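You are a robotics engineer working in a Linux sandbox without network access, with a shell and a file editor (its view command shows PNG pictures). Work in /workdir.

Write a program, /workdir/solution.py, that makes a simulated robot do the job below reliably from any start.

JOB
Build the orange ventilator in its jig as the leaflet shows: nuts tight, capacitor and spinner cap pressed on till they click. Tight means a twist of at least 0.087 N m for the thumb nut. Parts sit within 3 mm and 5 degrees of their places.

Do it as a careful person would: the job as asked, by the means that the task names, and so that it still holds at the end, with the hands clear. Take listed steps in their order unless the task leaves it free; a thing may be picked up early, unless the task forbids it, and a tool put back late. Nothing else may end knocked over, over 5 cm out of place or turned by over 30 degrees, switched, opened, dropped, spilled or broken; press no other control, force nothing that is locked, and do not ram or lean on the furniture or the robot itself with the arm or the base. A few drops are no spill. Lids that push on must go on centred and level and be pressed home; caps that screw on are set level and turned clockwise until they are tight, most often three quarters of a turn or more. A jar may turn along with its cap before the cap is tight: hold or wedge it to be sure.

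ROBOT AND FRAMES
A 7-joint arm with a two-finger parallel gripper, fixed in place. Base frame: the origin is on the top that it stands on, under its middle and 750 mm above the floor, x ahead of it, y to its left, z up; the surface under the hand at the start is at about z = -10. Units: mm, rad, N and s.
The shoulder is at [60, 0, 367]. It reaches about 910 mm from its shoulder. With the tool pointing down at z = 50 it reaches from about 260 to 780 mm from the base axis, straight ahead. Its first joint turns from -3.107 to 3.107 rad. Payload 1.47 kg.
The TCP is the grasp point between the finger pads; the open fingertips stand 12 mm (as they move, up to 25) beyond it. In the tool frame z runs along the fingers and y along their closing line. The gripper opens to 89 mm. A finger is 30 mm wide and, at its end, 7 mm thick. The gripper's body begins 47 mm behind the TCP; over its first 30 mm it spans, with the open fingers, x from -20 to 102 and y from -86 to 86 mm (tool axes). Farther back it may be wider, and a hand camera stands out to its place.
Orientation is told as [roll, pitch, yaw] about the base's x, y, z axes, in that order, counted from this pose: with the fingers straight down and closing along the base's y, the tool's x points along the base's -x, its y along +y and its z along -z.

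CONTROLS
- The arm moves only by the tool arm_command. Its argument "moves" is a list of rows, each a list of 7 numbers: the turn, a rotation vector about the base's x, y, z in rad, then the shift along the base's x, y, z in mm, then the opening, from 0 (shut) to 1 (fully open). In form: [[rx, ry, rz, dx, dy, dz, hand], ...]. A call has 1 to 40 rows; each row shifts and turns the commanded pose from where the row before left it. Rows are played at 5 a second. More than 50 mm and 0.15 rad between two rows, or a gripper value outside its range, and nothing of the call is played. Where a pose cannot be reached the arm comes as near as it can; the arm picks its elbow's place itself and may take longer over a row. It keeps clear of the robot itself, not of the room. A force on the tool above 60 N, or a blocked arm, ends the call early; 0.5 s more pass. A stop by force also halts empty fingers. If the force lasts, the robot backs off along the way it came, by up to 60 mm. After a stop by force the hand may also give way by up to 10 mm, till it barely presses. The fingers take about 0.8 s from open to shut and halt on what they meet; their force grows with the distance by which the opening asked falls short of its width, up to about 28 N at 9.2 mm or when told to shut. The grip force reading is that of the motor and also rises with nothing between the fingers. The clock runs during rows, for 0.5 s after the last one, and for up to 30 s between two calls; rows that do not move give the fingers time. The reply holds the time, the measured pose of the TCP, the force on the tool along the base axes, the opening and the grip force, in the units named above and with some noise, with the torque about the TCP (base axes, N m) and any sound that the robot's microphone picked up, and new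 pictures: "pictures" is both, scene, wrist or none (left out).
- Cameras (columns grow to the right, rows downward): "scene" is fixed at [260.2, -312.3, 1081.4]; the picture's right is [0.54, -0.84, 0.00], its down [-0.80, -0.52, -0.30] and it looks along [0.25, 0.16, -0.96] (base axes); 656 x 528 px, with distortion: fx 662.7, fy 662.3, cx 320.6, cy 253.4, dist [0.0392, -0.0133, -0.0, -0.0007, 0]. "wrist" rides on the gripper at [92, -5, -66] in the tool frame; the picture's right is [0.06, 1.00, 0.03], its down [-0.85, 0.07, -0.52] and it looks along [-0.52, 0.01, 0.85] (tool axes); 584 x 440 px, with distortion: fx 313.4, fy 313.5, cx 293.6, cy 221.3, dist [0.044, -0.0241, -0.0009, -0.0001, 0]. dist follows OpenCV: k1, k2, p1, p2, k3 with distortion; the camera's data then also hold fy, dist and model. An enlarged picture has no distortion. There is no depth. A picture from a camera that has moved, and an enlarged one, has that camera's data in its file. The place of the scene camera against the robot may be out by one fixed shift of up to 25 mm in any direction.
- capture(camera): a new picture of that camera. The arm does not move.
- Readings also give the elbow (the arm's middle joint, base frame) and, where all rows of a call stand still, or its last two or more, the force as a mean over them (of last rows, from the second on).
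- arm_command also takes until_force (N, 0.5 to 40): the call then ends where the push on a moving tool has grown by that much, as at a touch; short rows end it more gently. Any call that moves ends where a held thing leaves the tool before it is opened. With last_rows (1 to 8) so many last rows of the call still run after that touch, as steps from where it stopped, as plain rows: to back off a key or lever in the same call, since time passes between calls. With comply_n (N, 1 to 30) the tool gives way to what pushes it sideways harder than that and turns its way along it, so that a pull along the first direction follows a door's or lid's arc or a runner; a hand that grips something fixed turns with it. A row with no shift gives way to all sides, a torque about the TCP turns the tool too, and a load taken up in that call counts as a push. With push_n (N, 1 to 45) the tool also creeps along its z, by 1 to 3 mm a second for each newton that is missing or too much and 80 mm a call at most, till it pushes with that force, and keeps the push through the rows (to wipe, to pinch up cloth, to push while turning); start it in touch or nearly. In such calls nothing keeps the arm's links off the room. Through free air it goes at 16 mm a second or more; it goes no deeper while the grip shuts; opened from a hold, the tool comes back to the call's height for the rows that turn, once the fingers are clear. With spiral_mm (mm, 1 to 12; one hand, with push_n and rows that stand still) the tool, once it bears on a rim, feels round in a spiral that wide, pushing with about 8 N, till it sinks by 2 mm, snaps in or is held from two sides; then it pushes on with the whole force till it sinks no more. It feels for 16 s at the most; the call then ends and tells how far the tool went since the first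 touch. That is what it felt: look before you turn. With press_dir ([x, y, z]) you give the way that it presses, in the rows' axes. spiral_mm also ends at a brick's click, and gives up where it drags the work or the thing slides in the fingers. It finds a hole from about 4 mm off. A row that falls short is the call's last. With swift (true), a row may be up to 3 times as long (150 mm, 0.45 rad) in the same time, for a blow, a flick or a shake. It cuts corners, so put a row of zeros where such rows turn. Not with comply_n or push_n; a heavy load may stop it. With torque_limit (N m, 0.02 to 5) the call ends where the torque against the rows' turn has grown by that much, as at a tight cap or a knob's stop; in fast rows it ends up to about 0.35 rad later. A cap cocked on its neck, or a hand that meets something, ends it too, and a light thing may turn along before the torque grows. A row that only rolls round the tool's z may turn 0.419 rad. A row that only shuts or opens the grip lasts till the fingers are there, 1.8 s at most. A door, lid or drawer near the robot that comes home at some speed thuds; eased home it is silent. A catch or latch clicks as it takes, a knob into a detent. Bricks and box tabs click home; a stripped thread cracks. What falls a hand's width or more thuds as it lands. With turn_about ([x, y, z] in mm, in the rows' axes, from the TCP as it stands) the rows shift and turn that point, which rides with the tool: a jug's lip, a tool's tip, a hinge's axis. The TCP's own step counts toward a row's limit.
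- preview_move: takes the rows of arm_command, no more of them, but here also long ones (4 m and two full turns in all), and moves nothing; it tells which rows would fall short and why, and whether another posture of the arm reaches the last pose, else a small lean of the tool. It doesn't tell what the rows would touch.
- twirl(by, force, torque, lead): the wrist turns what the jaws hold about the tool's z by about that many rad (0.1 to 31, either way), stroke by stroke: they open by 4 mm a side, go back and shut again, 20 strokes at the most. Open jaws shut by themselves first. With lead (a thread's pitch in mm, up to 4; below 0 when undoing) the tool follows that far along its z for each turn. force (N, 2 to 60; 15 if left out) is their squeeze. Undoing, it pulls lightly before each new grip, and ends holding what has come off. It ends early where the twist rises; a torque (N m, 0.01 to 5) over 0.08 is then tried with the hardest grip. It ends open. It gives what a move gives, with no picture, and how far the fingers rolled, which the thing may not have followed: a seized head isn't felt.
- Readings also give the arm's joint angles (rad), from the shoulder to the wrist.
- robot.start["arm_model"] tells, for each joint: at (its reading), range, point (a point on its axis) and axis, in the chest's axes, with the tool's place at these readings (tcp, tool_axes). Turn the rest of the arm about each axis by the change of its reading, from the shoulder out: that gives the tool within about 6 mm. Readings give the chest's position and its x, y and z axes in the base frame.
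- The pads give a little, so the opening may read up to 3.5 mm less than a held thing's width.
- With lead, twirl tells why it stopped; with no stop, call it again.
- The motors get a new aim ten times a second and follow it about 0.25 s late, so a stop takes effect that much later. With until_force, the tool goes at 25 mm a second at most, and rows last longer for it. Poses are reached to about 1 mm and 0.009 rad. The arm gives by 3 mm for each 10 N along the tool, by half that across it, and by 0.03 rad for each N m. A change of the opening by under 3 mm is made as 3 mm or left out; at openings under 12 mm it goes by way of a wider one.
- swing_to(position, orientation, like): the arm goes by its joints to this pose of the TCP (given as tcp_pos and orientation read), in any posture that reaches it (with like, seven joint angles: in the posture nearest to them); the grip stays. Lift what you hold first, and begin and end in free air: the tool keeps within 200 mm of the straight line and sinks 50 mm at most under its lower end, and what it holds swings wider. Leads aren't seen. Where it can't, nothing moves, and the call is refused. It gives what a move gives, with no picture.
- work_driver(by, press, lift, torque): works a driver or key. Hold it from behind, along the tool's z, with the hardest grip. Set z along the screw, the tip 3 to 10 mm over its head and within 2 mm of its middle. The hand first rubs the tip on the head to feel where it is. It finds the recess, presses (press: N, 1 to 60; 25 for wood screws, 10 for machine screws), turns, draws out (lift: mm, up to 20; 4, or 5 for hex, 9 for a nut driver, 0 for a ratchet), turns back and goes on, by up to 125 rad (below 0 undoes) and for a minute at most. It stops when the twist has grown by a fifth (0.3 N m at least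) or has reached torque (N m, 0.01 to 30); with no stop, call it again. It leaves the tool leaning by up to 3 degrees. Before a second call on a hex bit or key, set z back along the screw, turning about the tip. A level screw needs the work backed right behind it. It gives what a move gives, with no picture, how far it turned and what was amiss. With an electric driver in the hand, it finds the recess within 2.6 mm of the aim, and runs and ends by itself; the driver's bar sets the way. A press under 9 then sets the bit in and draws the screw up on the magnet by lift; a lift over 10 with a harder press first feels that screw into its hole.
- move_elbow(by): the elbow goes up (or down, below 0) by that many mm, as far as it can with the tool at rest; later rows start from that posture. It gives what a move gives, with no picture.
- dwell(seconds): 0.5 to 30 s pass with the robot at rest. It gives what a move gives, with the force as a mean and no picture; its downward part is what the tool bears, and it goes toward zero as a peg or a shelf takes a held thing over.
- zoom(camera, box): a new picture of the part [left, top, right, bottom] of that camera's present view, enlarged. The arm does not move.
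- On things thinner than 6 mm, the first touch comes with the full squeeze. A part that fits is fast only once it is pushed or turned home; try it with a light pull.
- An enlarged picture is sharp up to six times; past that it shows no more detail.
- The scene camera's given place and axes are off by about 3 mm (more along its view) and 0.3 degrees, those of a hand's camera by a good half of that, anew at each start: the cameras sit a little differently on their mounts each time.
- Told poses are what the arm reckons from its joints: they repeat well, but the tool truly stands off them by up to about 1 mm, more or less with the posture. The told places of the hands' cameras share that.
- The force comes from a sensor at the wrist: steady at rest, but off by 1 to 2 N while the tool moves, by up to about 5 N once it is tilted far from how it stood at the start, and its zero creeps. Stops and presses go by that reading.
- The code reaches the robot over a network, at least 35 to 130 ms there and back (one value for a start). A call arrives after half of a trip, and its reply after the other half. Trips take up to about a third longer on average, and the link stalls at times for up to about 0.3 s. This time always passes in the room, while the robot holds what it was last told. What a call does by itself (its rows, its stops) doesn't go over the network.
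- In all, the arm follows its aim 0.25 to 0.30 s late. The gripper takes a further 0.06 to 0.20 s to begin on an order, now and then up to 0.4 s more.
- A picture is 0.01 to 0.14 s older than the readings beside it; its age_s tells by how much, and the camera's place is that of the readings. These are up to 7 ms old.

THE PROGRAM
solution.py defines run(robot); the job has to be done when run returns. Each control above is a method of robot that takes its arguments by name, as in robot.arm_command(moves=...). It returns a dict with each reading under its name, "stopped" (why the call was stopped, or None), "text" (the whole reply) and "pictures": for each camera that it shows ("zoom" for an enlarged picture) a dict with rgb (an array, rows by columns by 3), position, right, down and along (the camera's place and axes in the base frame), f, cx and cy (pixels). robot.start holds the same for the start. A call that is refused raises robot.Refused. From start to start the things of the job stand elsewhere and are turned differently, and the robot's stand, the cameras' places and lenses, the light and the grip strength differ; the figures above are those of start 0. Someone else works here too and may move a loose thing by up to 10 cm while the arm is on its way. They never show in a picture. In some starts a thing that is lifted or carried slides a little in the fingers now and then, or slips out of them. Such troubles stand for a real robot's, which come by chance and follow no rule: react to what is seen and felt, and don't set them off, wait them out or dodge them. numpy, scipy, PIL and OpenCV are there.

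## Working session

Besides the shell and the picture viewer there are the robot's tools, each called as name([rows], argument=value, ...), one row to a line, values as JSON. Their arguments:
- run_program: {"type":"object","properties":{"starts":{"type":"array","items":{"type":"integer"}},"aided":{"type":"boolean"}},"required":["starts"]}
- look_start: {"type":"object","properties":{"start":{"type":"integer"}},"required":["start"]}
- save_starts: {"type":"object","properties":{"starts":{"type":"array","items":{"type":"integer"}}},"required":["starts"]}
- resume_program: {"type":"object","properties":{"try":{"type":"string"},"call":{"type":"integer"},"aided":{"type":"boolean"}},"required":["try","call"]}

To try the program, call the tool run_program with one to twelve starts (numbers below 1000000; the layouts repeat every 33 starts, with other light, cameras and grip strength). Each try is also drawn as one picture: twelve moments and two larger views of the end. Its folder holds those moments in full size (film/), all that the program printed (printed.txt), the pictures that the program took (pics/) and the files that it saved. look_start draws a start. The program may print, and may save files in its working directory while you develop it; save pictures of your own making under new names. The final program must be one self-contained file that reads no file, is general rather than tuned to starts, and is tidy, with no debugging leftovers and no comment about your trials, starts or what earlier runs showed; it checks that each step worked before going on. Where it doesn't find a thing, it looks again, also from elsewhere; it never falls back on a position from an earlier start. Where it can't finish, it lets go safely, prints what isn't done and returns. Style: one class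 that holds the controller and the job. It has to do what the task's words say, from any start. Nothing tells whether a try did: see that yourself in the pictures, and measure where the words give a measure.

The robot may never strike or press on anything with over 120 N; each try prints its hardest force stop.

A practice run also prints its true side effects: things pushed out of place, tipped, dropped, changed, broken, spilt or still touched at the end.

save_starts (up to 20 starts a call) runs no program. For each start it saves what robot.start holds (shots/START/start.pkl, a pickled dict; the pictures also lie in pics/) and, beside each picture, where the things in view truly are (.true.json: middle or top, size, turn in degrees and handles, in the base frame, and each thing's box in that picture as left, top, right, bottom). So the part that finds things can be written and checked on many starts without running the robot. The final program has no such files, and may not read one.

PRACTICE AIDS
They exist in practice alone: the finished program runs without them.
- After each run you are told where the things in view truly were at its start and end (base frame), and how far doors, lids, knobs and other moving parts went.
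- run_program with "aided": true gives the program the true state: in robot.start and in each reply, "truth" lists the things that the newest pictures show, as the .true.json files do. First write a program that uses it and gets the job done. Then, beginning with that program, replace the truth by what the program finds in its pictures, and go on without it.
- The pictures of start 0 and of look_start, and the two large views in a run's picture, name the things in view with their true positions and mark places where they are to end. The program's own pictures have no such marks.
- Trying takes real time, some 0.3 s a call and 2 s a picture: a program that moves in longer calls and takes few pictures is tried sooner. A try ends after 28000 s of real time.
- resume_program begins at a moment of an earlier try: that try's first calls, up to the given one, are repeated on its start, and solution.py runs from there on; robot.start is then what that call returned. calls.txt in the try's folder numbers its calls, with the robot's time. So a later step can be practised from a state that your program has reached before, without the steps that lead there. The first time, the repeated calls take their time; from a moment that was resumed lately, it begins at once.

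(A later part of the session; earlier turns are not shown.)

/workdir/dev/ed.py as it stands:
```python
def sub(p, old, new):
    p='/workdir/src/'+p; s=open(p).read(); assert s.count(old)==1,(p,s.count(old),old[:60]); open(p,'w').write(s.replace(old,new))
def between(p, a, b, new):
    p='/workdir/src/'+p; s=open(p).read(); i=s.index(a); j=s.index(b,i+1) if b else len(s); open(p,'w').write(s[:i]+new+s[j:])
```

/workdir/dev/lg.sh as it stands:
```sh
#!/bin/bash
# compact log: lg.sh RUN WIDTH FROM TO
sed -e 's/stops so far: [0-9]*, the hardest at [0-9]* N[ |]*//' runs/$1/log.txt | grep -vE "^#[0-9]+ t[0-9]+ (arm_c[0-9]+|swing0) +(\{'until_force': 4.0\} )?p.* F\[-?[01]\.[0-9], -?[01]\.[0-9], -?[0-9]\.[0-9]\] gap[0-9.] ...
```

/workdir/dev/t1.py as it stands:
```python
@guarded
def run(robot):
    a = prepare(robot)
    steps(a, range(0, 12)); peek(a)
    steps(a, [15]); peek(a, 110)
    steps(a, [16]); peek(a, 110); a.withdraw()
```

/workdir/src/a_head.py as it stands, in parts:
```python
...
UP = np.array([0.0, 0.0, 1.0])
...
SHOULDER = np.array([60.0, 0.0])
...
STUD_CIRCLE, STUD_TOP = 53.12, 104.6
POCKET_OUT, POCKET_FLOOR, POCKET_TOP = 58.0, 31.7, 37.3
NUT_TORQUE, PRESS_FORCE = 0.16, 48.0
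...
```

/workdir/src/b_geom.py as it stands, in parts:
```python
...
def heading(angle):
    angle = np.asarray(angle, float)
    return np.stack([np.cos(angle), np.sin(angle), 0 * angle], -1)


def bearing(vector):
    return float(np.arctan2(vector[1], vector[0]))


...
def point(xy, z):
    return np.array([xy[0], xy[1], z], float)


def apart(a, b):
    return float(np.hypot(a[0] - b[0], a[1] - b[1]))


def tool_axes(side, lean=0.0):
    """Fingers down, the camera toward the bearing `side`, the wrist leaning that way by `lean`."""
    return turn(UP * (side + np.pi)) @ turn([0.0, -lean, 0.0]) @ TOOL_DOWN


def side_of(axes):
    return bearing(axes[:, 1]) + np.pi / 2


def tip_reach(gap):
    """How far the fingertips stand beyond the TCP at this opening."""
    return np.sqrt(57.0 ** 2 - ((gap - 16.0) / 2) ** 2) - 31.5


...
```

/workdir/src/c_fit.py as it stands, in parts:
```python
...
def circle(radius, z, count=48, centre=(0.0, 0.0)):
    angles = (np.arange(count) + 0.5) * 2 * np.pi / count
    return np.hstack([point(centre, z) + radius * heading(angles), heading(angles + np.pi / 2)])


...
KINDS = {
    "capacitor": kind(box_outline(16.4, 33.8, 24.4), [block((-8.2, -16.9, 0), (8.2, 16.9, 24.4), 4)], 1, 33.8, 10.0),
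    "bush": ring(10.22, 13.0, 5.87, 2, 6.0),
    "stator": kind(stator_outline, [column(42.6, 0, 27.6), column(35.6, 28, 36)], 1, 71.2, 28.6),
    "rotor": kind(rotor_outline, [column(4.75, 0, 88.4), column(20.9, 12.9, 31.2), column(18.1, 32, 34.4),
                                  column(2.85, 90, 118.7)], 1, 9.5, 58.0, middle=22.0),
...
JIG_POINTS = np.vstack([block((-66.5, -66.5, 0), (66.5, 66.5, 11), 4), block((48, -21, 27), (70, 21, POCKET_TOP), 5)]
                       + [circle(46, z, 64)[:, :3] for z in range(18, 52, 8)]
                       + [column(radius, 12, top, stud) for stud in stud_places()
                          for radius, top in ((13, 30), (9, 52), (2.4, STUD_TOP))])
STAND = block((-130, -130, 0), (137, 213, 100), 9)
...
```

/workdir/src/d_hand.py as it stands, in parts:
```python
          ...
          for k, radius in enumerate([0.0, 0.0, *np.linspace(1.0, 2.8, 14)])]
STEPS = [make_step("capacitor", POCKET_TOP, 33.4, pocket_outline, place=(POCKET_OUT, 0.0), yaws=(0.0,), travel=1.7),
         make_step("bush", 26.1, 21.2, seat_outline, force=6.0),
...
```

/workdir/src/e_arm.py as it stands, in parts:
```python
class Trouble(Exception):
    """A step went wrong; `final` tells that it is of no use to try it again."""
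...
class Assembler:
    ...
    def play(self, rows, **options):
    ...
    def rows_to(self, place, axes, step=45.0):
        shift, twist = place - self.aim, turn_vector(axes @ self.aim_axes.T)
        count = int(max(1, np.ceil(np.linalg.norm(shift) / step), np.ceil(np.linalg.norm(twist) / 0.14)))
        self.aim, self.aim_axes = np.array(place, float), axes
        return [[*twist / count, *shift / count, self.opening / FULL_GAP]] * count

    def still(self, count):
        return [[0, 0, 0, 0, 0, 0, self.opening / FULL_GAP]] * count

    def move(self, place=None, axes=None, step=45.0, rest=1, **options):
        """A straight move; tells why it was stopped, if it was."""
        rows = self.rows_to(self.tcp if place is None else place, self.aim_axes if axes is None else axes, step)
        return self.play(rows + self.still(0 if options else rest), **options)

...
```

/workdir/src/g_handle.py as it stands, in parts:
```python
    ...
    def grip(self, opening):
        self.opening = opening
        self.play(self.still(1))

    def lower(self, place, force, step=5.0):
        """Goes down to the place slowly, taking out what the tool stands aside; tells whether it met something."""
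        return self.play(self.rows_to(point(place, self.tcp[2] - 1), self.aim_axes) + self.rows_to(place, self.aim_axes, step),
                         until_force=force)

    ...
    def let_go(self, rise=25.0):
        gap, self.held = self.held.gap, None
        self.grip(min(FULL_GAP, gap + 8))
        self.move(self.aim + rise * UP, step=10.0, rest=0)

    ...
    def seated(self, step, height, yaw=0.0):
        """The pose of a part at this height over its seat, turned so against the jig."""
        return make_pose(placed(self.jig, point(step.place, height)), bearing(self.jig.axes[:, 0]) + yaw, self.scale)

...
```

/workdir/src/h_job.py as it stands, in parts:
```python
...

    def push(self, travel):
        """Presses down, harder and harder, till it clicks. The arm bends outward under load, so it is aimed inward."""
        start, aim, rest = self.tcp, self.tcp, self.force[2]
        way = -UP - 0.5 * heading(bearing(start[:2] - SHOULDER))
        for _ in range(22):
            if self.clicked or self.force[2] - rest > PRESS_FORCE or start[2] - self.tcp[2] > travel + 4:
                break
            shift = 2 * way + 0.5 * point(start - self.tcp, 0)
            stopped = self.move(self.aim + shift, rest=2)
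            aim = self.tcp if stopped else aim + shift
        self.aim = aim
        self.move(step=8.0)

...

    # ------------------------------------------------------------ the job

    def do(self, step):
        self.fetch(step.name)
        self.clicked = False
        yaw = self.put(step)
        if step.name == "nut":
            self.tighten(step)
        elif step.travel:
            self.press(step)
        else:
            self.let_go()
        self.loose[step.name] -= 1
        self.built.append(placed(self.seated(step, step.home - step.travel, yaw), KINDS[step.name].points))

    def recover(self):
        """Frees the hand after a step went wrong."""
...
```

```bash
cd /workdir && python3 - <<'E'
exec(open('/workdir/dev/ed.py').read())
between('h_job.py','    def push(self, travel):','    # ------------------------------------------------------------ the job','''    def push(self, slant):
        """Presses harder and harder till it clicks or something gives way; `slant` is the level force for each newton down."""
        start, aim, rest = self.tcp, self.tcp, self.force
        bending = 0.55 * heading(bearing(start[:2] - SHOULDER))
        for _ in range(20):
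            force = self.force - rest
            if self.clicked or force[2] > PRESS_FORCE or apart(self.tcp, start) > 2.5 or start[2] - self.tcp[2] > 12:
                break
            shift = 2 * (1.5 * slant - bending - UP) + 0.4 * point(force + force[2] * slant, 0)
            aim = self.tcp if self.move(self.aim + shift, rest=2) else aim + shift
        self.aim = aim
        self.play(self.rows_to(start, self.aim_axes, 8.0) + self.rows_to(start + 10 * UP, self.aim_axes) + self.still(1))

    def press(self, step):
        """Presses a part home with the shut fingertips.

        The pocket overhangs the shell, which stands loose in the jig and would tip: there the push slants toward the axis.
        """
        outward = self.jig.axes @ point(step.place, 0) / POCKET_OUT
        top = self.seated(step, step.home + KINDS[step.name].height).place + tip_reach(0) * UP + 2 * outward
        self.move(point(self.tcp, top[2] + 10))
        self.grip(0.0)
        for slant in (0.36, 0.46, 0.28, 0.55, 0.4):
            if not self.clicked:
                self.move(top + 10 * UP, tool_axes(side_of(self.aim_axes)), rest=2)
                self.lower(top - 6 * UP, 2.0, step=2.0)
                self.push(-slant * outward)
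        if not self.clicked:
            raise Trouble(f"the {step.name} does not click", final=True)

''')
sub('h_job.py','''        elif step.travel:
            self.press(step)
        else:
            self.let_go()
''','''        else:
            self.let_go()
            if step.travel:
                self.press(step)
''')
sub('d_hand.py','travel=1.7)','travel=1.2)')
sub('c_fit.py','[circle(46, z, 64)[:, :3] for z in range(18, 52, 8)]','[circle(radius, z, 72)[:, :3] for radius, z in ((55, 17), (55, 24), (46.5, 33), (46.5, 42.5))]')
sub('c_fit.py','((13, 30), (9, 52), (2.4, STUD_TOP))','((13, 38), (2.4, STUD_TOP))')
E
dev/build.sh dev/harness.py dev/t1.py
```

```text
(no output)
```

run_program(starts=[0,8], aided=true)

```text
start 0: the program ran to its end; ended at 867 s after 515 calls; force stops 0; side effects: none; picture: runs/032_start0/film.png
truly, at the start (base frame, mm): bronze bush middle [294.0, 6.0, -3.0], turned 50.0 degrees; bronze bush middle [681.0, -26.0, -3.0], turned 5.0 degrees; wound stator middle [475.0, 120.0, 8.0], turned 86.0 degrees; motor rotor middle [261.0, -202.0, 50.0], turned -95.0 degrees; nylon spacer middle [652.0, -394.0, -4.0], turned 11.0 degrees; front shell middle [354.0, 224.0, 13.0], turned -21.0 degrees; black grommet middle [579.0, -163.0, -5.0], turned -67.0 degrees; black grommet middle [545.0, -299.0, -5.0], turned -1.0 degrees; black grommet middle [354.0, 6.0, -5.0], turned 175.0 degrees; black grommet middle [722.0, -329.0, -5.0], turned -127.0 degrees; fan impeller middle [719.0, -179.0, 1.0], turned 163.0 degrees; thumb nut middle [532.0, -201.0, -4.0], turned 122.0 degrees; thumb nut middle [426.0, 39.0, -4.0], turned 177.0 degrees; thumb nut middle [644.0, -461.0, -4.0], turned -41.0 degrees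; thumb nut middle [388.0, -72.0, -4.0], turned 114.0 degrees; run capacitor middle [396.0, -21.0, -1.0], turned -69.0 degrees
truly, at the end (base frame, mm): front shell middle [518.0, -92.0, 65.0], turned -129.0 degrees; black grommet middle [511.0, -39.0, 81.0], turned -18.0 degrees; fan impeller middle [518.0, -86.0, 113.0], turned 141.0 degrees; thumb nut middle [532.0, -201.0, -4.0], turned 122.0 degrees; thumb nut middle [644.0, -461.0, -4.0], turned -41.0 degrees; thumb nut middle [388.0, -72.0, -4.0], turned 114.0 degrees; run capacitor middle [481.0, -137.0, 35.0], turned -39.0 degrees; spinner cap middle [517.0, -92.0, 135.0], turned 69.0 degrees; rear shell middle [510.0, -100.0, 48.0], turned -39.0 degrees; leaflet middle [701.0, 137.0, 118.0], turned -39.0 degrees

start 8: the program ran to its end; ended at 970 s after 574 calls; force stops 1, the hardest at 120 N; side effects: none; picture: runs/032_start8/film.png
truly, at the start (base frame, mm): bronze bush middle [389.0, 134.0, 0.0], turned -103.0 degrees; bronze bush middle [648.0, 105.0, 0.0], turned -39.0 degrees; wound stator middle [358.0, 209.0, 11.0], turned -16.0 degrees; motor rotor middle [272.0, 409.0, 8.0], turned -8.0 degrees; nylon spacer middle [220.0, 180.0, -1.0], turned 128.0 degrees; front shell middle [389.0, 330.0, 17.0], turned -5.0 degrees; black grommet middle [811.0, 37.0, -2.0], turned 148.0 degrees; black grommet middle [516.0, 65.0, -2.0], turned 165.0 degrees; black grommet middle [599.0, 211.0, -2.0], turned -156.0 degrees; black grommet middle [623.0, -28.0, -2.0], turned -173.0 degrees; fan impeller middle [752.0, 269.0, 3.0], turned -14.0 degrees; thumb nut middle [717.0, -1.0, -1.0], turned -20.0 degrees; thumb nut middle [681.0, 93.0, -1.0], turned 163.0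 degrees; thumb nut middle [649.0, 142.0, -1.0], turned 1.0 degrees; thumb nut middle [279.0, 56.0, -1.0], turned 28.0 degrees; run capacitor middle [457.0, 81.0, 2.0], turned -1.0 degrees
truly, at the end (base frame, mm): wound stator middle [518.0, 207.0, 41.0], turned 88.0 degrees; front shell middle [518.0, 206.0, 69.0], turned -96.0 degrees; black grommet middle [560.0, 241.0, 85.0], turned 174.0 degrees; black grommet middle [552.0, 164.0, 84.0], turned -72.0 degrees; fan impeller middle [524.0, 204.0, 119.0], turned 38.0 degrees; thumb nut middle [717.0, -1.0, -1.0], turned -20.0 degrees; thumb nut middle [681.0, 93.0, -1.0], turned 163.0 degrees; thumb nut middle [552.0, 164.0, 95.0], turned 111.0 degrees; thumb nut middle [279.0, 56.0, -1.0], turned 28.0 degrees; run capacitor middle [511.0, 147.0, 39.0], turned 174.0 degrees; spinner cap middle [518.0, 206.0, 142.0], turned -166.0 degrees; rear shell middle [516.0, 196.0, 53.0], turned -6.0 degrees; leaflet middle [546.0, 500.0, 134.0], turned -6.0 degrees
Trying again: the stator slipped out of the fingers.
Trying again: the arm did not get where it was sent.
Trying again: the grommet is not where it was.
```

```bash
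cd /workdir && grep -B7 -A1 "TROUBLE" runs/032_start8/log.txt | sed -e 's/stops so far[^|]*|\?//' -e 's/  */ /g' -e 's/ r\[[^]]*\]//' | cut -c1-260; grep -n "passed its limit" runs/032_start8/log.txt | cut -c1-100
```

```text
#151 t213 arm_c5 {'until_force': 4.0} p[359.2, 209.7, 40.4] e[0.0,0.1,0.7] F[-0.5, -0.3, 0.0] gap88.3 gf0.0 q3=0.1 
#152 t215 arm_c1 p[359.2, 209.5, 40.3] e[0.0,-0.2,-0.1] F[-0.5, -0.9, -0.4] gap72.5 gf27.7 q3=0.1 
 f21 take stator m0.54 at [359.08 209.49 -7.67] moved [-0.12 -0.11 0. ] turn [ 0. 0. -0.] s1.049 true-est [-1.1 -0.5 -0.2] tilt 0 foot -7.0
#154 t216 arm_c2 p[358.5, 210.2, 55.1] e[-0.7,0.7,-0.2] F[-0.5, -0.3, -6.6] gap72.5 gf28.2 q3=0.1 
 took stator off -60 lean 0.00 tips 28.6 pitch None gap 72.5 held [-0.11 0.04 47.97]
#155 t218 arm_c3 p[358.5, 210.6, 179.3] e[0.0,0.4,0.2] F[-0.4, 0.0, -6.4] gap72.5 gf27.6 q3=0.2 
#156 t219 arm_c7 p[419.4, 208.6, 178.9] e[-97.6,0.7,-0.2] F[-0.5, -0.4, -0.1] gap27.1 gf2.5 q3=0.2 heard: thud | stopped in row 3: the held thing left the tool; the commanded pose is now the measured one
 !! TROUBLE the stator slipped out of the fingers
#157 t220 arm_c4 p[419.1, 208.9, 208.9] e[-0.3,0.3,0.0] F[-0.6, -0.5, -0.4] gap0.0 gf21.6 q3=0.2 
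--
 f31 check_load rotor m0.71 at [198.47 417.68 38.7 ] moved [ 0.19 0.31 -0.34] turn [-0.1 -0.1 -0. ] s1.032 true-est [ 0.8 -1. 0.3] tilt 102 foot -12.0
#205 t282 arm_c2 p[181.2, 430.6, 36.3] e[0.9,0.3,0.4] F[0.2, -0.3, -3.8] gap42.4 gf27.9 q3=0.0 
#206 t284 arm_c8 {'until_force': 2.5} p[179.6, 430.7, 23.8] e[-0.7,0.4,4.9] F[-0.2, 0.0, -2.6] gap42.4 gf28.2 q3=0.0 stopped in row 8: the force on the tool changed by as much as was asked; the commanded pose now lies on the row's line, as far along as the too
#207 t286 arm_c1 p[179.6, 430.6, 23.7] e[0.0,-0.1,-0.1] F[-0.1, -0.2, 0.2] gap50.9 gf0.1 q3=0.0 
#208 t287 arm_c3 p[179.4, 430.1, 48.3] e[-0.2,-0.5,-0.4] F[-0.1, -0.2, -0.1] gap50.9 gf0.1 q3=0.0 
#209 t289 arm_c3 p[179.1, 429.7, 154.4] e[-0.3,-0.4,0.2] F[-0.2, -0.2, 0.2] gap50.9 gf0.0 q3=0.1 
#210 t295 arm_c40 p[194.0, 581.8, 157.0] e[57.0,119.3,1.9] F[-0.1, -1.6, -0.6] gap50.9 gf0.2 q3=0.2 stopped in row 23: the force on the tool passed its limit at 120 N (the readings are from after the stop); the commanded pose is now the measured one
 !! TROUBLE the arm did not get where it was sent
#211 t296 arm_c4 p[194.1, 581.6, 187.9] e[0.1,-0.2,0.9] F[-0.6, -1.6, -0.6] gap50.9 gf0.0 q3=0.3 
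--
#375 t549 arm_c9 p[612.6, -68.2, 247.9] e[-0.6,-0.6,0.3] F[-0.2, -0.2, 0.1] gap88.8 gf0.1 q3=0.0 
#376 t550 arm_c2 p[613.5, -67.6, 248.3] e[0.3,0.0,0.7] F[-0.3, -0.2, 0.3] gap88.8 gf0.1 q3=0.0 
 id size 15 at [876.14 96.57] -> None 0.00
#379 t557 arm_c22 p[622.7, -27.5, 65.7] e[-0.1,0.4,-0.9] F[0.0, 0.0, 0.2] gap54.8 gf0.0 q3=-0.4 
#380 t558 swing0 p[622.9, -27.4, 65.8] e[0.2,0.1,0.1] F[-0.3, -0.2, 0.3] gap54.8 gf0.0 q3=-0.0 
#381 t559 arm_c2 p[623.0, -27.7, 66.7] e[0.2,0.2,0.1] F[-0.2, -0.4, 0.3] gap54.8 gf0.1 q3=-0.0 
 f71 measure grommet m0.00 at [622.77 -27.9 -7.67] moved [0. 0. 0.] turn [0. 0. 0.] s1.038 true-est [-24.8 -49.1 0.8] tilt 0 foot -7.0
 !! TROUBLE the grommet is not where it was
#383 t561 arm_c4 p[622.3, -27.7, 96.7] e[-0.7,0.0,0.0] F[-0.1, -0.6, 0.2] gap54.8 gf0.2 q3=-0.0 
224:#210 t295 arm_c40  p[194.0, 581.8, 157.0] e[57.0,119.3,1.9] r[-184,679,1736] F[-0.1, -1.6, -0.6]
```

```bash
cd /workdir && dev/lg.sh 032_start8 130 "STEP 11" | grep -v "^id "
```

```text
== STEP 11 nut
f88 measure nut m0.78 [0.02 0.02 0. ] T [ 0.1 -0.1 0.5]
f89 take nut m0.47 [-0.43 -0.36 0. ] T [0.6 0.2 0.5]
took nut off -75 lean 0.00 tips 3.5 pitch None gap 17.2 held [-0.35 -0.06 28.77]
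f90 check_load nut m0.49 [ 0.01 -0.13 0.02] turn [-0. 0.1 -0. ] T [0. 0.6 0.3]
f91 check_load nut m0.54 [ 0.02 -0.12 -0.02] turn [-0. 0.1 -0. ] T [0. 0.6 0.3]
f92 sight_seat m0.79 [-0.01 0.11 0. ] 
#476 t684 c8 {uf3.5} p[552.2,165.0,121.9] e[-0.3,-0.2,3.6] F[0.0,-0.5,0.5] gap17.2 st 8: F
put nut foot 96.7 (home 98.2) aside [-0.32 -0.11]
#477 t746 twirl0 {'by': 31,'force': 15,'lead': np.float64(0.7),'torque': 0.16} p[551.8,165.4,119.4] e[-0.4,0.4,-2.5] F[-0.1,-0.4,0
#478 t805 twirl0 {'by': 31,'force': 15,'lead': np.float64(0.7),'torque': 0.16} p[552.1,164.8,118.2] e[0.3,-0.6,-1.2] F[-0.4,-0.7,0
#479 t827 twirl0 {'by': 31,'force': 15,'lead': np.float64(0.7),'torque': 0.16} p[552.2,164.5,117.8] e[0.1,-0.3,-0.4] F[-0.4,-0.7,0
f93 seen_seated nut m0.65 [-0.08 -0.81 -1.06] T [-0.2 0.8 -0.3]
== state 12 at call 481
peek f94
== STEP 15 impeller
f95 measure impeller m0.83 [-0.45 0.03 0. ] turn [ 0. 0. -0.1] T [ 1.9 -6.5 -0.2]
f96 take impeller m0.70 [0.42 0.11 0. ] turn [ 0. 0. -0.2] T [ 2.5 -6.6 0.8]
took impeller off -152 lean -0.45 tips 12.0 pitch None gap 43.2 held [-17.23 0.01 37.51]
f97 check_load impeller m0.74 [-0.42 -0.04 -1.04] turn [-0.4 0.9 0. ] T [7.2 0.1 1.6]
f98 check_load impeller m0.74 [-0.39 -0.02 -1.03] turn [-0.4 0.9 0. ] T [7.2 0. 1.6]
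f99 sight_seat m0.00 [0. 0. 0.] 
#507 t868 c18 {uf6.0} p[517.3,207.4,149.5] e[0.8,0.1,3.9] F[-0.6,-0.5,0.5] gap43.2 st 18: F
put impeller foot 110.2 (home 111.4) aside [0.78 0.03]
== state 16 at call 509
peek f100
== STEP 16 cap
f101 measure cap m0.83 [-0.4 -0.62 0. ] 
f102 take cap m0.74 [0.81 0.12 0. ] 
took cap off -120 lean -0.75 tips 1.5 pitch -0.0 gap 29.2 held [-13.21 0.05 27.93]
f103 check_load cap m0.78 [-0.1 0.11 0.53] turn [0. 0.2 0. ] 
f104 check_load cap m0.79 [-0.1 0.11 0.55] turn [0. 0.2 0. ] 
#533 t914 c8 {uf2.5} p[442.8,18.4,21.8] e[0.0,-0.7,5.6] F[-0.6,0.0,0.4] gap29.2 q3=0.4 st 8: F
f105 measure cap m0.85 [ 0.09 -0.4 0. ] 
f106 take cap m0.71 [-0.31 -0.07 0. ] 
took cap off -120 lean 0.00 tips 2.5 pitch None gap 29.2 held [-1.12 0.29 27.77]
f107 check_load cap m0.62 [-0.12 0.4 -0.09] turn [ 0.2 -0.5 0. ] 
f108 check_load cap m0.68 [-0.12 0.41 -0.07] turn [ 0.2 -0.5 0. ] 
f109 sight_seat m0.52 [ 0.61 -1.78 0. ] 
#554 t944 c8 {uf5.0} p[519.4,207.0,159.1] e[0.1,0.3,4.4] F[-1.0,-0.5,0.9] gap28.8 st 8: F
put cap foot 133.2 (home 134.0) aside [0.27 0.35]
#560 t952 c9 {uf2.0} p[518.7,206.4,179.3] e[0.7,0.2,5.4] F[-0.8,-0.2,1.1] gap0.0 st 9: F
#564 t957 c3 p[518.2,206.0,179.3] e[1.1,0.6,1.9] F[-0.9,-0.4,12.1] gap0.0 
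#565 t958 c3 p[517.8,206.0,179.2] e[0.6,0.5,1.9] F[-0.6,-0.4,14.8] gap0.0 
#566 t960 c3 p[517.7,205.3,178.1] e[0.8,-0.2,0.9] F[-0.2,-0.3,16.2] gap0.0 heard: snap | 
f110 seen_seated cap m0.00 [ 0.22 -0.08 0.16] 
== state 17 at call 568
peek f111
```

```bash
cd /workdir && ls && wc -l src/*.py dev/*.py && cat dev/build.sh && ls runs | tail -8
```

```text
__pycache__
dev
pics
runs
shots
solution.py
src
start0
tmp
    27 src/a_head.py
   124 src/b_geom.py
   348 src/c_fit.py
   147 src/d_find.py
   113 src/d_hand.py
   259 src/e_arm.py
   138 src/f_scan.py
   196 src/g_handle.py
   115 src/h_job.py
   108 dev/base.py
    26 dev/dry.py
    13 dev/e1.py
     4 dev/ed.py
   114 dev/harness.py
    13 dev/mont.py
    73 dev/off.py
    90 dev/old_handle.py
    23 dev/replay.py
     6 dev/t1.py
    26 dev/t2.py
    39 dev/t_collect.py
    10 dev/t_rot.py
     7 dev/t_scan.py
    31 dev/util.py
  2050 total
#!/bin/bash
cd /workdir; cat src/*.py "$@" > solution.py; python3 -m py_compile solution.py
027_start0
027_start8
028_start8
029_start8
030_start8
031_start8
032_start0
032_start8
```

```bash
cd /workdir && cat src/a_head.py src/b_geom.py src/c_fit.py
```

```text
"""Assembles the orange ventilator in its jig, in the order of the leaflet.

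Lengths are in mm, angles in rad and forces in N, in the robot's base frame.
Sizes of parts are nominal; the kit's own scale is measured on the jig.
"""
from collections import Counter
from functools import partial
from types import SimpleNamespace

import cv2
import numpy as np
from scipy import ndimage
from scipy.spatial.transform import Rotation

QUARTER = np.pi / 2
UP = np.array([0.0, 0.0, 1.0])
TOOL_DOWN = np.diag([-1.0, 1.0, -1.0])
SHOULDER = np.array([60.0, 0.0])
FULL_GAP = 89.0
SIDES = np.arange(24) * np.pi / 12
BLIND_HEIGHT, TOP_HEIGHT = 260.0, 330.0
MAP_HALF, MAP_STEP = 640.0, 2.0

STUD_CIRCLE, STUD_TOP = 53.12, 104.6
POCKET_OUT, POCKET_FLOOR, POCKET_TOP = 58.0, 31.7, 37.3
NUT_TORQUE, PRESS_FORCE = 0.16, 48.0
ROTOR_PITCHES = (QUARTER, QUARTER + 0.21)


# ---------------------------------------------------------------- geometry

def turn(vector):
    return Rotation.from_rotvec(vector).as_matrix()


def turn_vector(matrix):
    return Rotation.from_matrix(matrix).as_rotvec()


def wrap(angle, period=2 * np.pi):
    return (angle + period / 2) % period - period / 2


def heading(angle):
    angle = np.asarray(angle, float)
    return np.stack([np.cos(angle), np.sin(angle), 0 * angle], -1)


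def bearing(vector):
    return float(np.arctan2(vector[1], vector[0]))


def unit(vector):
    return vector / np.linalg.norm(vector, axis=-1, keepdims=True)


def point(xy, z):
    return np.array([xy[0], xy[1], z], float)


def apart(a, b):
    return float(np.hypot(a[0] - b[0], a[1] - b[1]))


def tool_axes(side, lean=0.0):
    """Fingers down, the camera toward the bearing `side`, the wrist leaning that way by `lean`."""
    return turn(UP * (side + np.pi)) @ turn([0.0, -lean, 0.0]) @ TOOL_DOWN


def side_of(axes):
    return bearing(axes[:, 1]) + np.pi / 2


def tip_reach(gap):
    """How far the fingertips stand beyond the TCP at this opening."""
    return np.sqrt(57.0 ** 2 - ((gap - 16.0) / 2) ** 2) - 31.5


# ---------------------------------------------------------------- pictures

def make_view(picture):
    return SimpleNamespace(
        rgb=picture["rgb"], eye=np.array(picture["position"], float),
        axes=np.array([picture["right"], picture["down"], picture["along"]], float).T,
        focal=np.array([picture["f"], picture.get("fy", picture["f"])]),
        middle=np.array([picture["cx"], picture["cy"]]), dist=picture.get("dist"), tones=None, edges={})


def remount(view, fix):
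    """The view with its camera shifted by fix[:3] and turned by fix[3:], in its own axes."""
    moved = SimpleNamespace(**vars(view))
    moved.eye, moved.axes = view.eye + view.axes @ fix[:3], view.axes @ turn(fix[3:])
    return moved


def distort(xy, dist):
    k1, k2, p1, p2, k3 = dist
    x, y = xy[..., 0], xy[..., 1]
    r = np.minimum(x * x + y * y, 2.5)
    return np.stack([x * k + 2 * p1 * x * y + p2 * (r + 2 * x * x),
                     y * k + p1 * (r + 2 * y * y) + 2 * p2 * x * y], -1)


def project(view, points):
    local = (points - view.eye) @ view.axes
    xy = local[..., :2] / np.maximum(local[..., 2:], 1.0)
    return view.middle + view.focal * (xy if view.dist is None else distort(xy, view.dist))


def on_level(view, pixels, z):
    """Where the rays of these pixels meet the level z."""
    seen = xy = (np.asarray(pixels, float) - view.middle) / view.focal
    for _ in range(0 if view.dist is None else 6):
        xy = xy + seen - distort(xy, view.dist)
    rays = xy @ view.axes[:, :2].T + view.axes[:, 2]
    return view.eye + rays * ((z - view.eye[2]) / np.minimum(rays[..., 2:], -1e-3))


def in_frame(view, pixels, margin=0.0):
    size = np.array(view.rgb.shape[1::-1]) - 1
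    return ((pixels >= margin) & (pixels <= size - margin)).all(-1)


def sample(image, pixels):
    flat = pixels.reshape(pixels.shape[0], -1, 2).astype(np.float32)
    values = cv2.remap(image, flat, None, cv2.INTER_LINEAR, borderMode=cv2.BORDER_REPLICATE)
    return values.reshape(pixels.shape[:-1] + image.shape[2:])


def tones(view):
    """Lightness, red against green and blue against green, all as logarithms."""
    if view.tones is None:
        smooth = cv2.GaussianBlur(view.rgb.astype(np.float32), (0, 0), 0.8)
        red, green, blue = np.moveaxis(np.log(smooth + 12), -1, 0)
        view.tones = np.dstack([(red + green + blue) / 3, red - green, blue - green])
    return view.tones


def level_grid(centre, half, step):
    """Points on a level square about the centre, rows along y and columns along x."""
    line = np.arange(-half, half + step / 2, step)
    x, y = np.meshgrid(line, line)
    return np.asarray(centre, float) + np.stack([x, y, 0 * x], -1)


def disc_mean(image, radius):
    n = int(np.ceil(radius))
    x, y = np.mgrid[-n:n + 1, -n:n + 1]
    disc = (np.hypot(x, y) <= radius).astype(np.float32)
    return cv2.filter2D(image.astype(np.float32), -1, disc / disc.sum())


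# ---------------------------------------------------------------- outlines
# An outline is a function of the eye's place in a part's own frame. It gives the
# edges seen from there, a row for each point: its place and the edge's direction.

def circle(radius, z, count=48, centre=(0.0, 0.0)):
    angles = (np.arange(count) + 0.5) * 2 * np.pi / count
    return np.hstack([point(centre, z) + radius * heading(angles), heading(angles + np.pi / 2)])


def near_arc(eye, radius, z, count=48, sign=1):
    edge = circle(radius, z, count)
    return edge[sign * (edge[:, :2] @ eye[:2] - radius ** 2) > 0]


def rim(eye, radius, z, count, facing):
    """A round edge: all of it where its face (1 for up, -1 for down) is seen, else its near arc."""
    return circle(radius, z, count) if facing * (eye[2] - z) > 0 else near_arc(eye, radius, z, count)


def line(start, end, count):
    start, end = np.array(start, float), np.array(end, float)
    share = (np.arange(count)[:, None] + 0.5) / count
    return np.hstack([start + share * (end - start), np.tile(unit(end - start), (count, 1))])


def flanks(eye, radius, low, high, count, centre=(0.0, 0.0)):
    """The two contour lines of an upright cylinder."""
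    offset = eye[:2] - centre
    spread = np.arccos(min(1.0, radius / max(np.hypot(*offset), 1e-6)))
    feet = [point(centre, 0) + radius * heading(bearing(offset) + s * spread) for s in (-1, 1)]
    return np.vstack([line(foot + low * UP, foot + high * UP, count) for foot in feet])


def dome(eye, radius, top, count, centre=(0.0, 0.0)):
    """The upper contour of a ball."""
    middle = point(centre, top - radius)
    across = unit(np.cross(UP, eye - middle))
    over = np.cross(unit(eye - middle), across)
    angles = np.linspace(0.3, np.pi - 0.3, count)[:, None]
    return np.hstack([middle + radius * (np.cos(angles) * across + np.sin(angles) * over),
                      np.cos(angles) * over - np.sin(angles) * across])


def stud_places():
    """The studs in the jig's frame, whose x points at the capacitor's pocket."""
    return STUD_CIRCLE * heading(np.pi / 4 + np.arange(4) * np.pi / 2)


def thread_edges(eye, stud):
    return np.vstack([flanks(eye, 2.4, STUD_TOP - 12, STUD_TOP - 4, 8, stud[:2]), dome(eye, 2.4, STUD_TOP, 12, stud[:2])])


def studs_outline(eye):
    return np.vstack([np.vstack([thread_edges(eye, stud), flanks(eye, 2.05, 60, 88, 8, stud[:2])]) for stud in stud_places()])


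def seat_outline(eye):
    return np.vstack([circle(14.33, 26.1, 72), circle(5.42, 20.3, 36)])


def jig_outline(eye):
    return np.vstack([seat_outline(eye), studs_outline(eye)])


def pocket_outline(eye):
    """The contours of the pocket's four dark walls."""
    edges, middle = [], point((POCKET_OUT, 0), 0)
    for out, inner, half in zip(heading(SIDES[::6]), (8.9, 17.7) * 2, (16, 7) * 2):
        beyond, along = (eye - middle) @ out, np.cross(UP, out) * half
        for face, seen in ((inner, beyond < inner), (inner + 2.1, beyond > inner + 2.1)):
            centre = middle + face * out + (POCKET_FLOOR if seen else POCKET_TOP) * UP
            edges.append(line(centre - along, centre + along, half))
    return np.vstack(edges)


def ring_outline(radius, height, bore, collar=0.0):
    def outline(eye):
        edges = [rim(eye, radius, height, 60, 1), rim(eye, radius, collar, 30 if eye[2] > height else 60, -1),
                 flanks(eye, radius, height / 3, height - 1, 5 if eye[2] > height else 10)]
        return np.vstack(edges + [circle(bore, z, 30) for z, facing in ((height, 1), (0, -1)) if facing * (eye[2] - z) > 0])
    return outline


def box_outline(length, width, height):
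    half = np.array([length, width, height]) / 2

    def outline(eye):
        facing = np.sign(eye - half * UP) * (np.abs(eye - half * UP) > half)
        edges = []
        for axis in range(3):
            a, b = (axis + 1) % 3, (axis + 2) % 3
            for sign_a, sign_b in ((-1, -1), (-1, 1), (1, -1), (1, 1)):
                if facing[a] == sign_a or facing[b] == sign_b:
                    middle, along = half * UP, np.eye(3)[axis] * (half[axis] - 2)
                    middle[a], middle[b] = middle[a] + sign_a * half[a], middle[b] + sign_b * half[b]
                    edges.append(line(middle - along, middle + along, int(half[axis])))
        return np.vstack(edges)
    return outline


def cap_outline(eye):
    """A low cylinder under a flattened dome."""
    stretch, waist = np.array([1.0, 1.0, 10.0 / 14.0]), 12.0 * UP
    sight = (eye - waist) / stretch / 14.0
    share = 1 / (sight @ sight)
    across = unit(np.cross(UP, sight))
    over = np.cross(unit(sight), across)
    angles = np.arange(60)[:, None] * np.pi / 30
    edge = sight * share + np.sqrt(1 - share) * (np.cos(angles) * across + np.sin(angles) * over)
    contour = np.hstack([waist + 14.0 * edge * stretch, (np.cos(angles) * over - np.sin(angles) * across) * stretch])
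    return np.vstack([contour[edge[:, 2] > 0], flanks(eye, 14.0, 1, 12, 6), rim(eye, 14.0, 0.0, 60, -1)])


def stator_outline(eye):
    return np.vstack([circle(42.6, 27.6, 120), near_arc(eye, 21.6, 27.6, 48, -1), flanks(eye, 42.6, 10, 26, 5)])


def shaft_outline(eye):
    return np.vstack([flanks(eye, 4.78, 72, 87, 10), flanks(eye, 2.85, 92, 116, 16), near_arc(eye, 4.78, 88.4, 20),
                      rim(eye, 1.7, 118.7, 16, 1)])


def rotor_outline(eye):
    edges = [rim(eye, 18.1, 34.4, 60, 1), rim(eye, 20.9, 31.2, 60, 1), flanks(eye, 20.9, 14, 30, 8),
             near_arc(eye, 20.9, 12.9, 40), flanks(eye, 4.75, 38, 66, 12), shaft_outline(eye)]
    return np.vstack(edges + [flanks(eye, 4.7, 1, 9, 4)] * int(eye[2] < 60))


def shell_outline(eye):
    edges = [circle(14.4, 46.4, 48), circle(5.2, 46.4, 24)]
    brim = circle(42.8, 32.3, 96)
    edges.append(brim[np.abs(brim[:, :2]).min(1) > 10])
    lug = np.vstack([circle(2.9, 32.3, 12, (STUD_CIRCLE, 0)), line((45, 7.5, 32.3), (61, 7.5, 32.3), 6),
                     line((45, -7.5, 32.3), (61, -7.5, 32.3), 6), line((62, -7, 32.3), (62, 7, 32.3), 6)])
    return np.vstack(edges + [(lug.reshape(-1, 3) @ turn(UP * k * np.pi / 2)).reshape(-1, 6) for k in range(4)])


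def hub_outline(eye):
    return np.vstack([circle(20.85, 20.7, 72), circle(3.1, 20.7, 36)])


def blade_points(radii, shares):
    """Points on the three blades, at shares of the way from a blade's low edge to its high one."""
    known = [21, 28, 35.5, 43.6, 53, 60, 67, 76, 83, 88]
    high = np.interp(radii, known, np.radians([-3, 3, 10, 15, 18, 21.5, 21, 15, 2, -18]))[:, None]
    low = np.interp(radii, known, np.radians([-66, -68, -70, -72, -71, -69, -66, -60, -50, -32]))[:, None]
    angles = (low + shares * (high - low))[None] + 2 * np.pi / 3 * np.arange(3)[:, None, None]
    return radii[:, None, None] * heading(angles) + (2.3 + 15.7 * shares)[:, None] * UP


def impeller_outline(eye):
    sides = blade_points(np.arange(28.0, 70.0, 3.0), np.array([0.0, 1.0]))
    edges = np.concatenate([(sides[:, 1:] + sides[:, :-1]) / 2, unit(np.diff(sides, axis=1))], -1)
    return np.vstack([hub_outline(eye), edges.reshape(-1, 6)])


# ---------------------------------------------------------------- the parts

def column(radius, low, high, centre=(0.0, 0.0)):
    """Points over an upright cylinder."""
    rings = [circle(radius, z, max(8, int(radius * 1.5)), centre) for z in np.linspace(low, high, int((high - low) / 7) + 2)]
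    rings += [circle(r, high, max(4, int(r * 1.5)), centre) for r in np.arange(radius - 4, 0, -4.0)]
    return np.vstack(rings)[:, :3]


def block(low, high, step):
    """Points over the faces of a box."""
    lines = [np.linspace(a, b, int((b - a) / step) + 2) for a, b in zip(low, high)]
    points = np.stack(np.meshgrid(*lines), -1).reshape(-1, 3)
    return points[((points == low) | (points == high)).any(1)]


def kind(outline, points, count, width, tips, middle=None):
    """A kind of part: its shape, how many there are, the width at which it is held and the fingertips' height on it."""
    points = np.vstack(points)
    height = points[:, 2].max()
    return SimpleNamespace(outline=outline, points=points, count=count, width=width, tips=tips, height=height,
                           radius=np.hypot(*points[:, :2].T).max(), middle=middle or height / 2)


def ring(radius, height, bore, count, tips, collar=0.0):
    return kind(ring_outline(radius, height, bore, collar), [column(radius, 0, height)], count, 2 * radius, tips)


KINDS = {
    "capacitor": kind(box_outline(16.4, 33.8, 24.4), [block((-8.2, -16.9, 0), (8.2, 16.9, 24.4), 4)], 1, 33.8, 10.0),
    "bush": ring(10.22, 13.0, 5.87, 2, 6.0),
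    "stator": kind(stator_outline, [column(42.6, 0, 27.6), column(35.6, 28, 36)], 1, 71.2, 28.6),
    "rotor": kind(rotor_outline, [column(4.75, 0, 88.4), column(20.9, 12.9, 31.2), column(18.1, 32, 34.4),
                                  column(2.85, 90, 118.7)], 1, 9.5, 58.0, middle=22.0),
    "spacer": ring(8.5, 11.3, 6.0, 1, 2.5),
    "front shell": kind(shell_outline, [column(45, 0, 32.3), column(14.4, 33, 46.4)]
                        + [column(8, 28, 32.3, 54 * heading(k * np.pi / 2)) for k in range(4)], 1, 28.8, 33.8, middle=30.0),
    "grommet": ring(7.03, 9.3, 3.6, 4, 1.5),
    "nut": ring(8.4, 12.0, 2.65, 4, 3.5, collar=2.0),
    "impeller": kind(impeller_outline, [column(20.85, 0, 20.7), blade_points(np.linspace(22, 88, 16), np.linspace(0, 1, 20))
                                        .reshape(-1, 3)], 1, 41.7, 10.5, middle=15.0),
    "cap": kind(cap_outline, [column(14, 0, 14), column(9, 15, 22)], 1, 28.0, 2.5),
}

JIG_POINTS = np.vstack([block((-66.5, -66.5, 0), (66.5, 66.5, 11), 4), block((48, -21, 27), (70, 21, POCKET_TOP), 5)]
                       + [circle(radius, z, 72)[:, :3] for radius, z in ((55, 17), (55, 24), (46.5, 33), (46.5, 42.5))]
                       + [column(radius, 12, top, stud) for stud in stud_places()
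                          for radius, top in ((13, 38), (2.4, STUD_TOP))])
STAND = block((-130, -130, 0), (137, 213, 100), 9)
TRUNK = column(55, 100, 420, SHOULDER)


# ---------------------------------------------------------------- fitting outlines to pictures

def make_pose(place, yaw=0.0, scale=1.0):
    return SimpleNamespace(place=np.array(place, float), axes=turn(UP * yaw), scale=scale, match=0.0)


def shifted(pose, step):
    """The pose after a shift step[:3], a turn step[3:6] and a growth step[6]."""
    return SimpleNamespace(place=pose.place + step[:3], axes=turn(step[3:6]) @ pose.axes,
                           scale=pose.scale + step[6], match=pose.match)


def placed(pose, local):
    return pose.place + pose.scale * np.asarray(local, float) @ pose.axes.T


def drawn(view, outline, pose):
    """The outline's points that this view shows: in the part's frame, as pixels, and their normals."""
    edges = outline((view.eye - pose.place) @ pose.axes / pose.scale)
    pixels = project(view, placed(pose, edges[:, :3]))
    along = project(view, placed(pose, edges[:, :3] + 0.05 * edges[:, 3:])) - pixels
    normals = unit(along[:, ::-1] * [1, -1] + 1e-12)
    keep = in_frame(view, pixels, 2)
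    return edges[keep, :3], pixels[keep], normals[keep]


def contrast(difference):
    """The strength of an edge; a change of hue counts for more than one of lightness."""
    return np.sqrt(np.square(difference) @ np.float32([1, 4, 4]))


def edge_offsets(view, pixels, normals, reach):
    """How far along each normal the likeliest edge lies, and whether there is one."""
    steps = np.arange(-reach - 1.5, reach + 1.51, 0.25)
    values = sample(tones(view), pixels[:, None] + steps[None, :, None] * normals[:, None])
    strength, steps = contrast(values[:, 10:] - values[:, :-10]), steps[5:-5]
    peak = (strength[:, 1:-1] >= strength[:, :-2]) & (strength[:, 1:-1] > strength[:, 2:])
    strength, steps = strength[:, 1:-1] * peak, steps[1:-1]
    best = (np.sqrt(strength) * np.exp(-0.5 * (steps / reach) ** 2)).argmax(1)
    return steps[best], strength[np.arange(len(best)), best] > 0.07


def fit(views, outline, pose, freedom, reaches=(10, 7, 5, 3, 2), search=0.0, mount=None):
    """Draws the pose onto the edges in the views.

    `freedom` holds the expected errors of the pose, a row of seven numbers (see `shifted`) for each.
    With `search`, each view is first swept that far. With `mount`, the expected errors of the
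    camera's mount, a fix for these is found too.
    """
    freedom = np.atleast_2d(np.array(freedom, float))
    count = len(freedom)

    def state(x):
        fix = None if mount is None else x[count:] * mount
        return shifted(pose, x[:count] @ freedom), views if fix is None else [remount(v, fix) for v in views], fix

    def errors(x, marks):
        now, cameras, _ = state(x)
        return np.concatenate([((project(camera, placed(now, local)) - seen) * normals).sum(1)
                               for camera, (local, seen, normals) in zip(cameras, marks)])

    for view in views:
        tones(view)
    x = np.zeros(count + (0 if mount is None else 6))
    match = 0.0
    for reach in reaches:
        now, cameras, _ = state(x)
        marks, total = [], 0
        for camera in cameras:
            start = sweep(camera, outline, now, search) if search and reach == reaches[0] else now
            local, pixels, normals = drawn(camera, outline, start)
            total += len(local)
            if len(local):
                offsets, found = edge_offsets(camera, pixels, normals, reach)
                local, pixels, normals = local[found], (pixels + offsets[:, None] * normals)[found], normals[found]
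            marks.append((local, pixels, normals))
        error = errors(x, marks)
        if len(error) < 8:
            match = 0.0
            break
        slopes = np.array([errors(x + 1e-3 * e, marks) - error for e in np.eye(len(x))]).T / 1e-3
        step = np.zeros(len(x))
        for slack in (16, 4, 2, 1, 1, 1, 1, 1):
            weight = 0.3 / (1 + ((error + slopes @ step) / (slack * max(0.5, reach / 5))) ** 2)
            step = -np.linalg.solve(slopes.T * weight @ slopes + np.eye(len(x)), slopes.T * weight @ error + x)
        x = x + step
        match = float((np.abs(errors(x, marks)) < 1.2).sum() / total)
    found, _, fix = state(x)
    found.match, found.fix = match, fix
    return found


def freedom(across=0.0, up=0.0, tilt=0.0, yaw=0.0, scale=0.0):
    spread = np.array([across, across, up, tilt, tilt, yaw, scale])
    return np.diag(spread)[spread > 0]


def edge_map(view, sector):
    """How clearly each pixel lies on an edge whose normal points into this eighth of a half turn."""
    if sector not in view.edges:
        by_y, by_x = np.gradient(cv2.GaussianBlur(tones(view), (0, 0), 1.5), axis=(0, 1))
        for k, (c, s, _) in enumerate(heading(np.arange(8) * np.pi / 8).astype(np.float32)):
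            clear = np.maximum(contrast(c * by_x + s * by_y) - contrast(c * by_y - s * by_x), 0)
            view.edges[k] = clear / (clear + 0.02)
    return view.edges[sector]


def sweep(view, outline, pose, radius):
    """Slides the pose level, by up to `radius`, to where most of its outline lies on edges."""
    local, pixels, normals = drawn(view, outline, pose)
    if len(pixels) < 8:
        return SimpleNamespace(**{**vars(pose), "match": 0.0})
    middle = placed(pose, local.mean(0))
    span = int(min(radius * view.focal[0] / ((middle - view.eye) @ view.axes[:, 2]), 260)) + 2
    sectors = np.round(np.arctan2(normals[:, 1], normals[:, 0]) / np.pi * 8).astype(int) % 8
    score = np.zeros((2 * span + 1, 2 * span + 1), np.float32)
    for sector in set(sectors):
        edge = np.pad(edge_map(view, sector), span)
        for u, v in np.round(pixels[sectors == sector]).astype(int):
            score += edge[v:v + 2 * span + 1, u:u + 2 * span + 1]
    v, u = np.unravel_index(score.argmax(), score.shape)
    shift = on_level(view, project(view, middle) + [u - span, v - span], middle[2]) - middle
    found = shifted(pose, np.r_[shift, 0, 0, 0, 0])
    found.match = float(score.max() / len(pixels))
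    return found


def resting(name, middle, scale, yaw=0.0, pitch=0.0):
    """The pose of a part that rests on the table with its middle over this point, tipped about its own y."""
    part = KINDS[name]
    pose = make_pose(middle, yaw, scale)
    pose.axes = pose.axes @ turn([0.0, pitch, 0.0])
    pose.place = pose.place - scale * point(part.middle * pose.axes[:, 2], (part.points @ pose.axes[2]).min())
    return pose


def pitch_of(axes):
    return float(np.arctan2(-axes[2, 0], axes[2, 2]))
```

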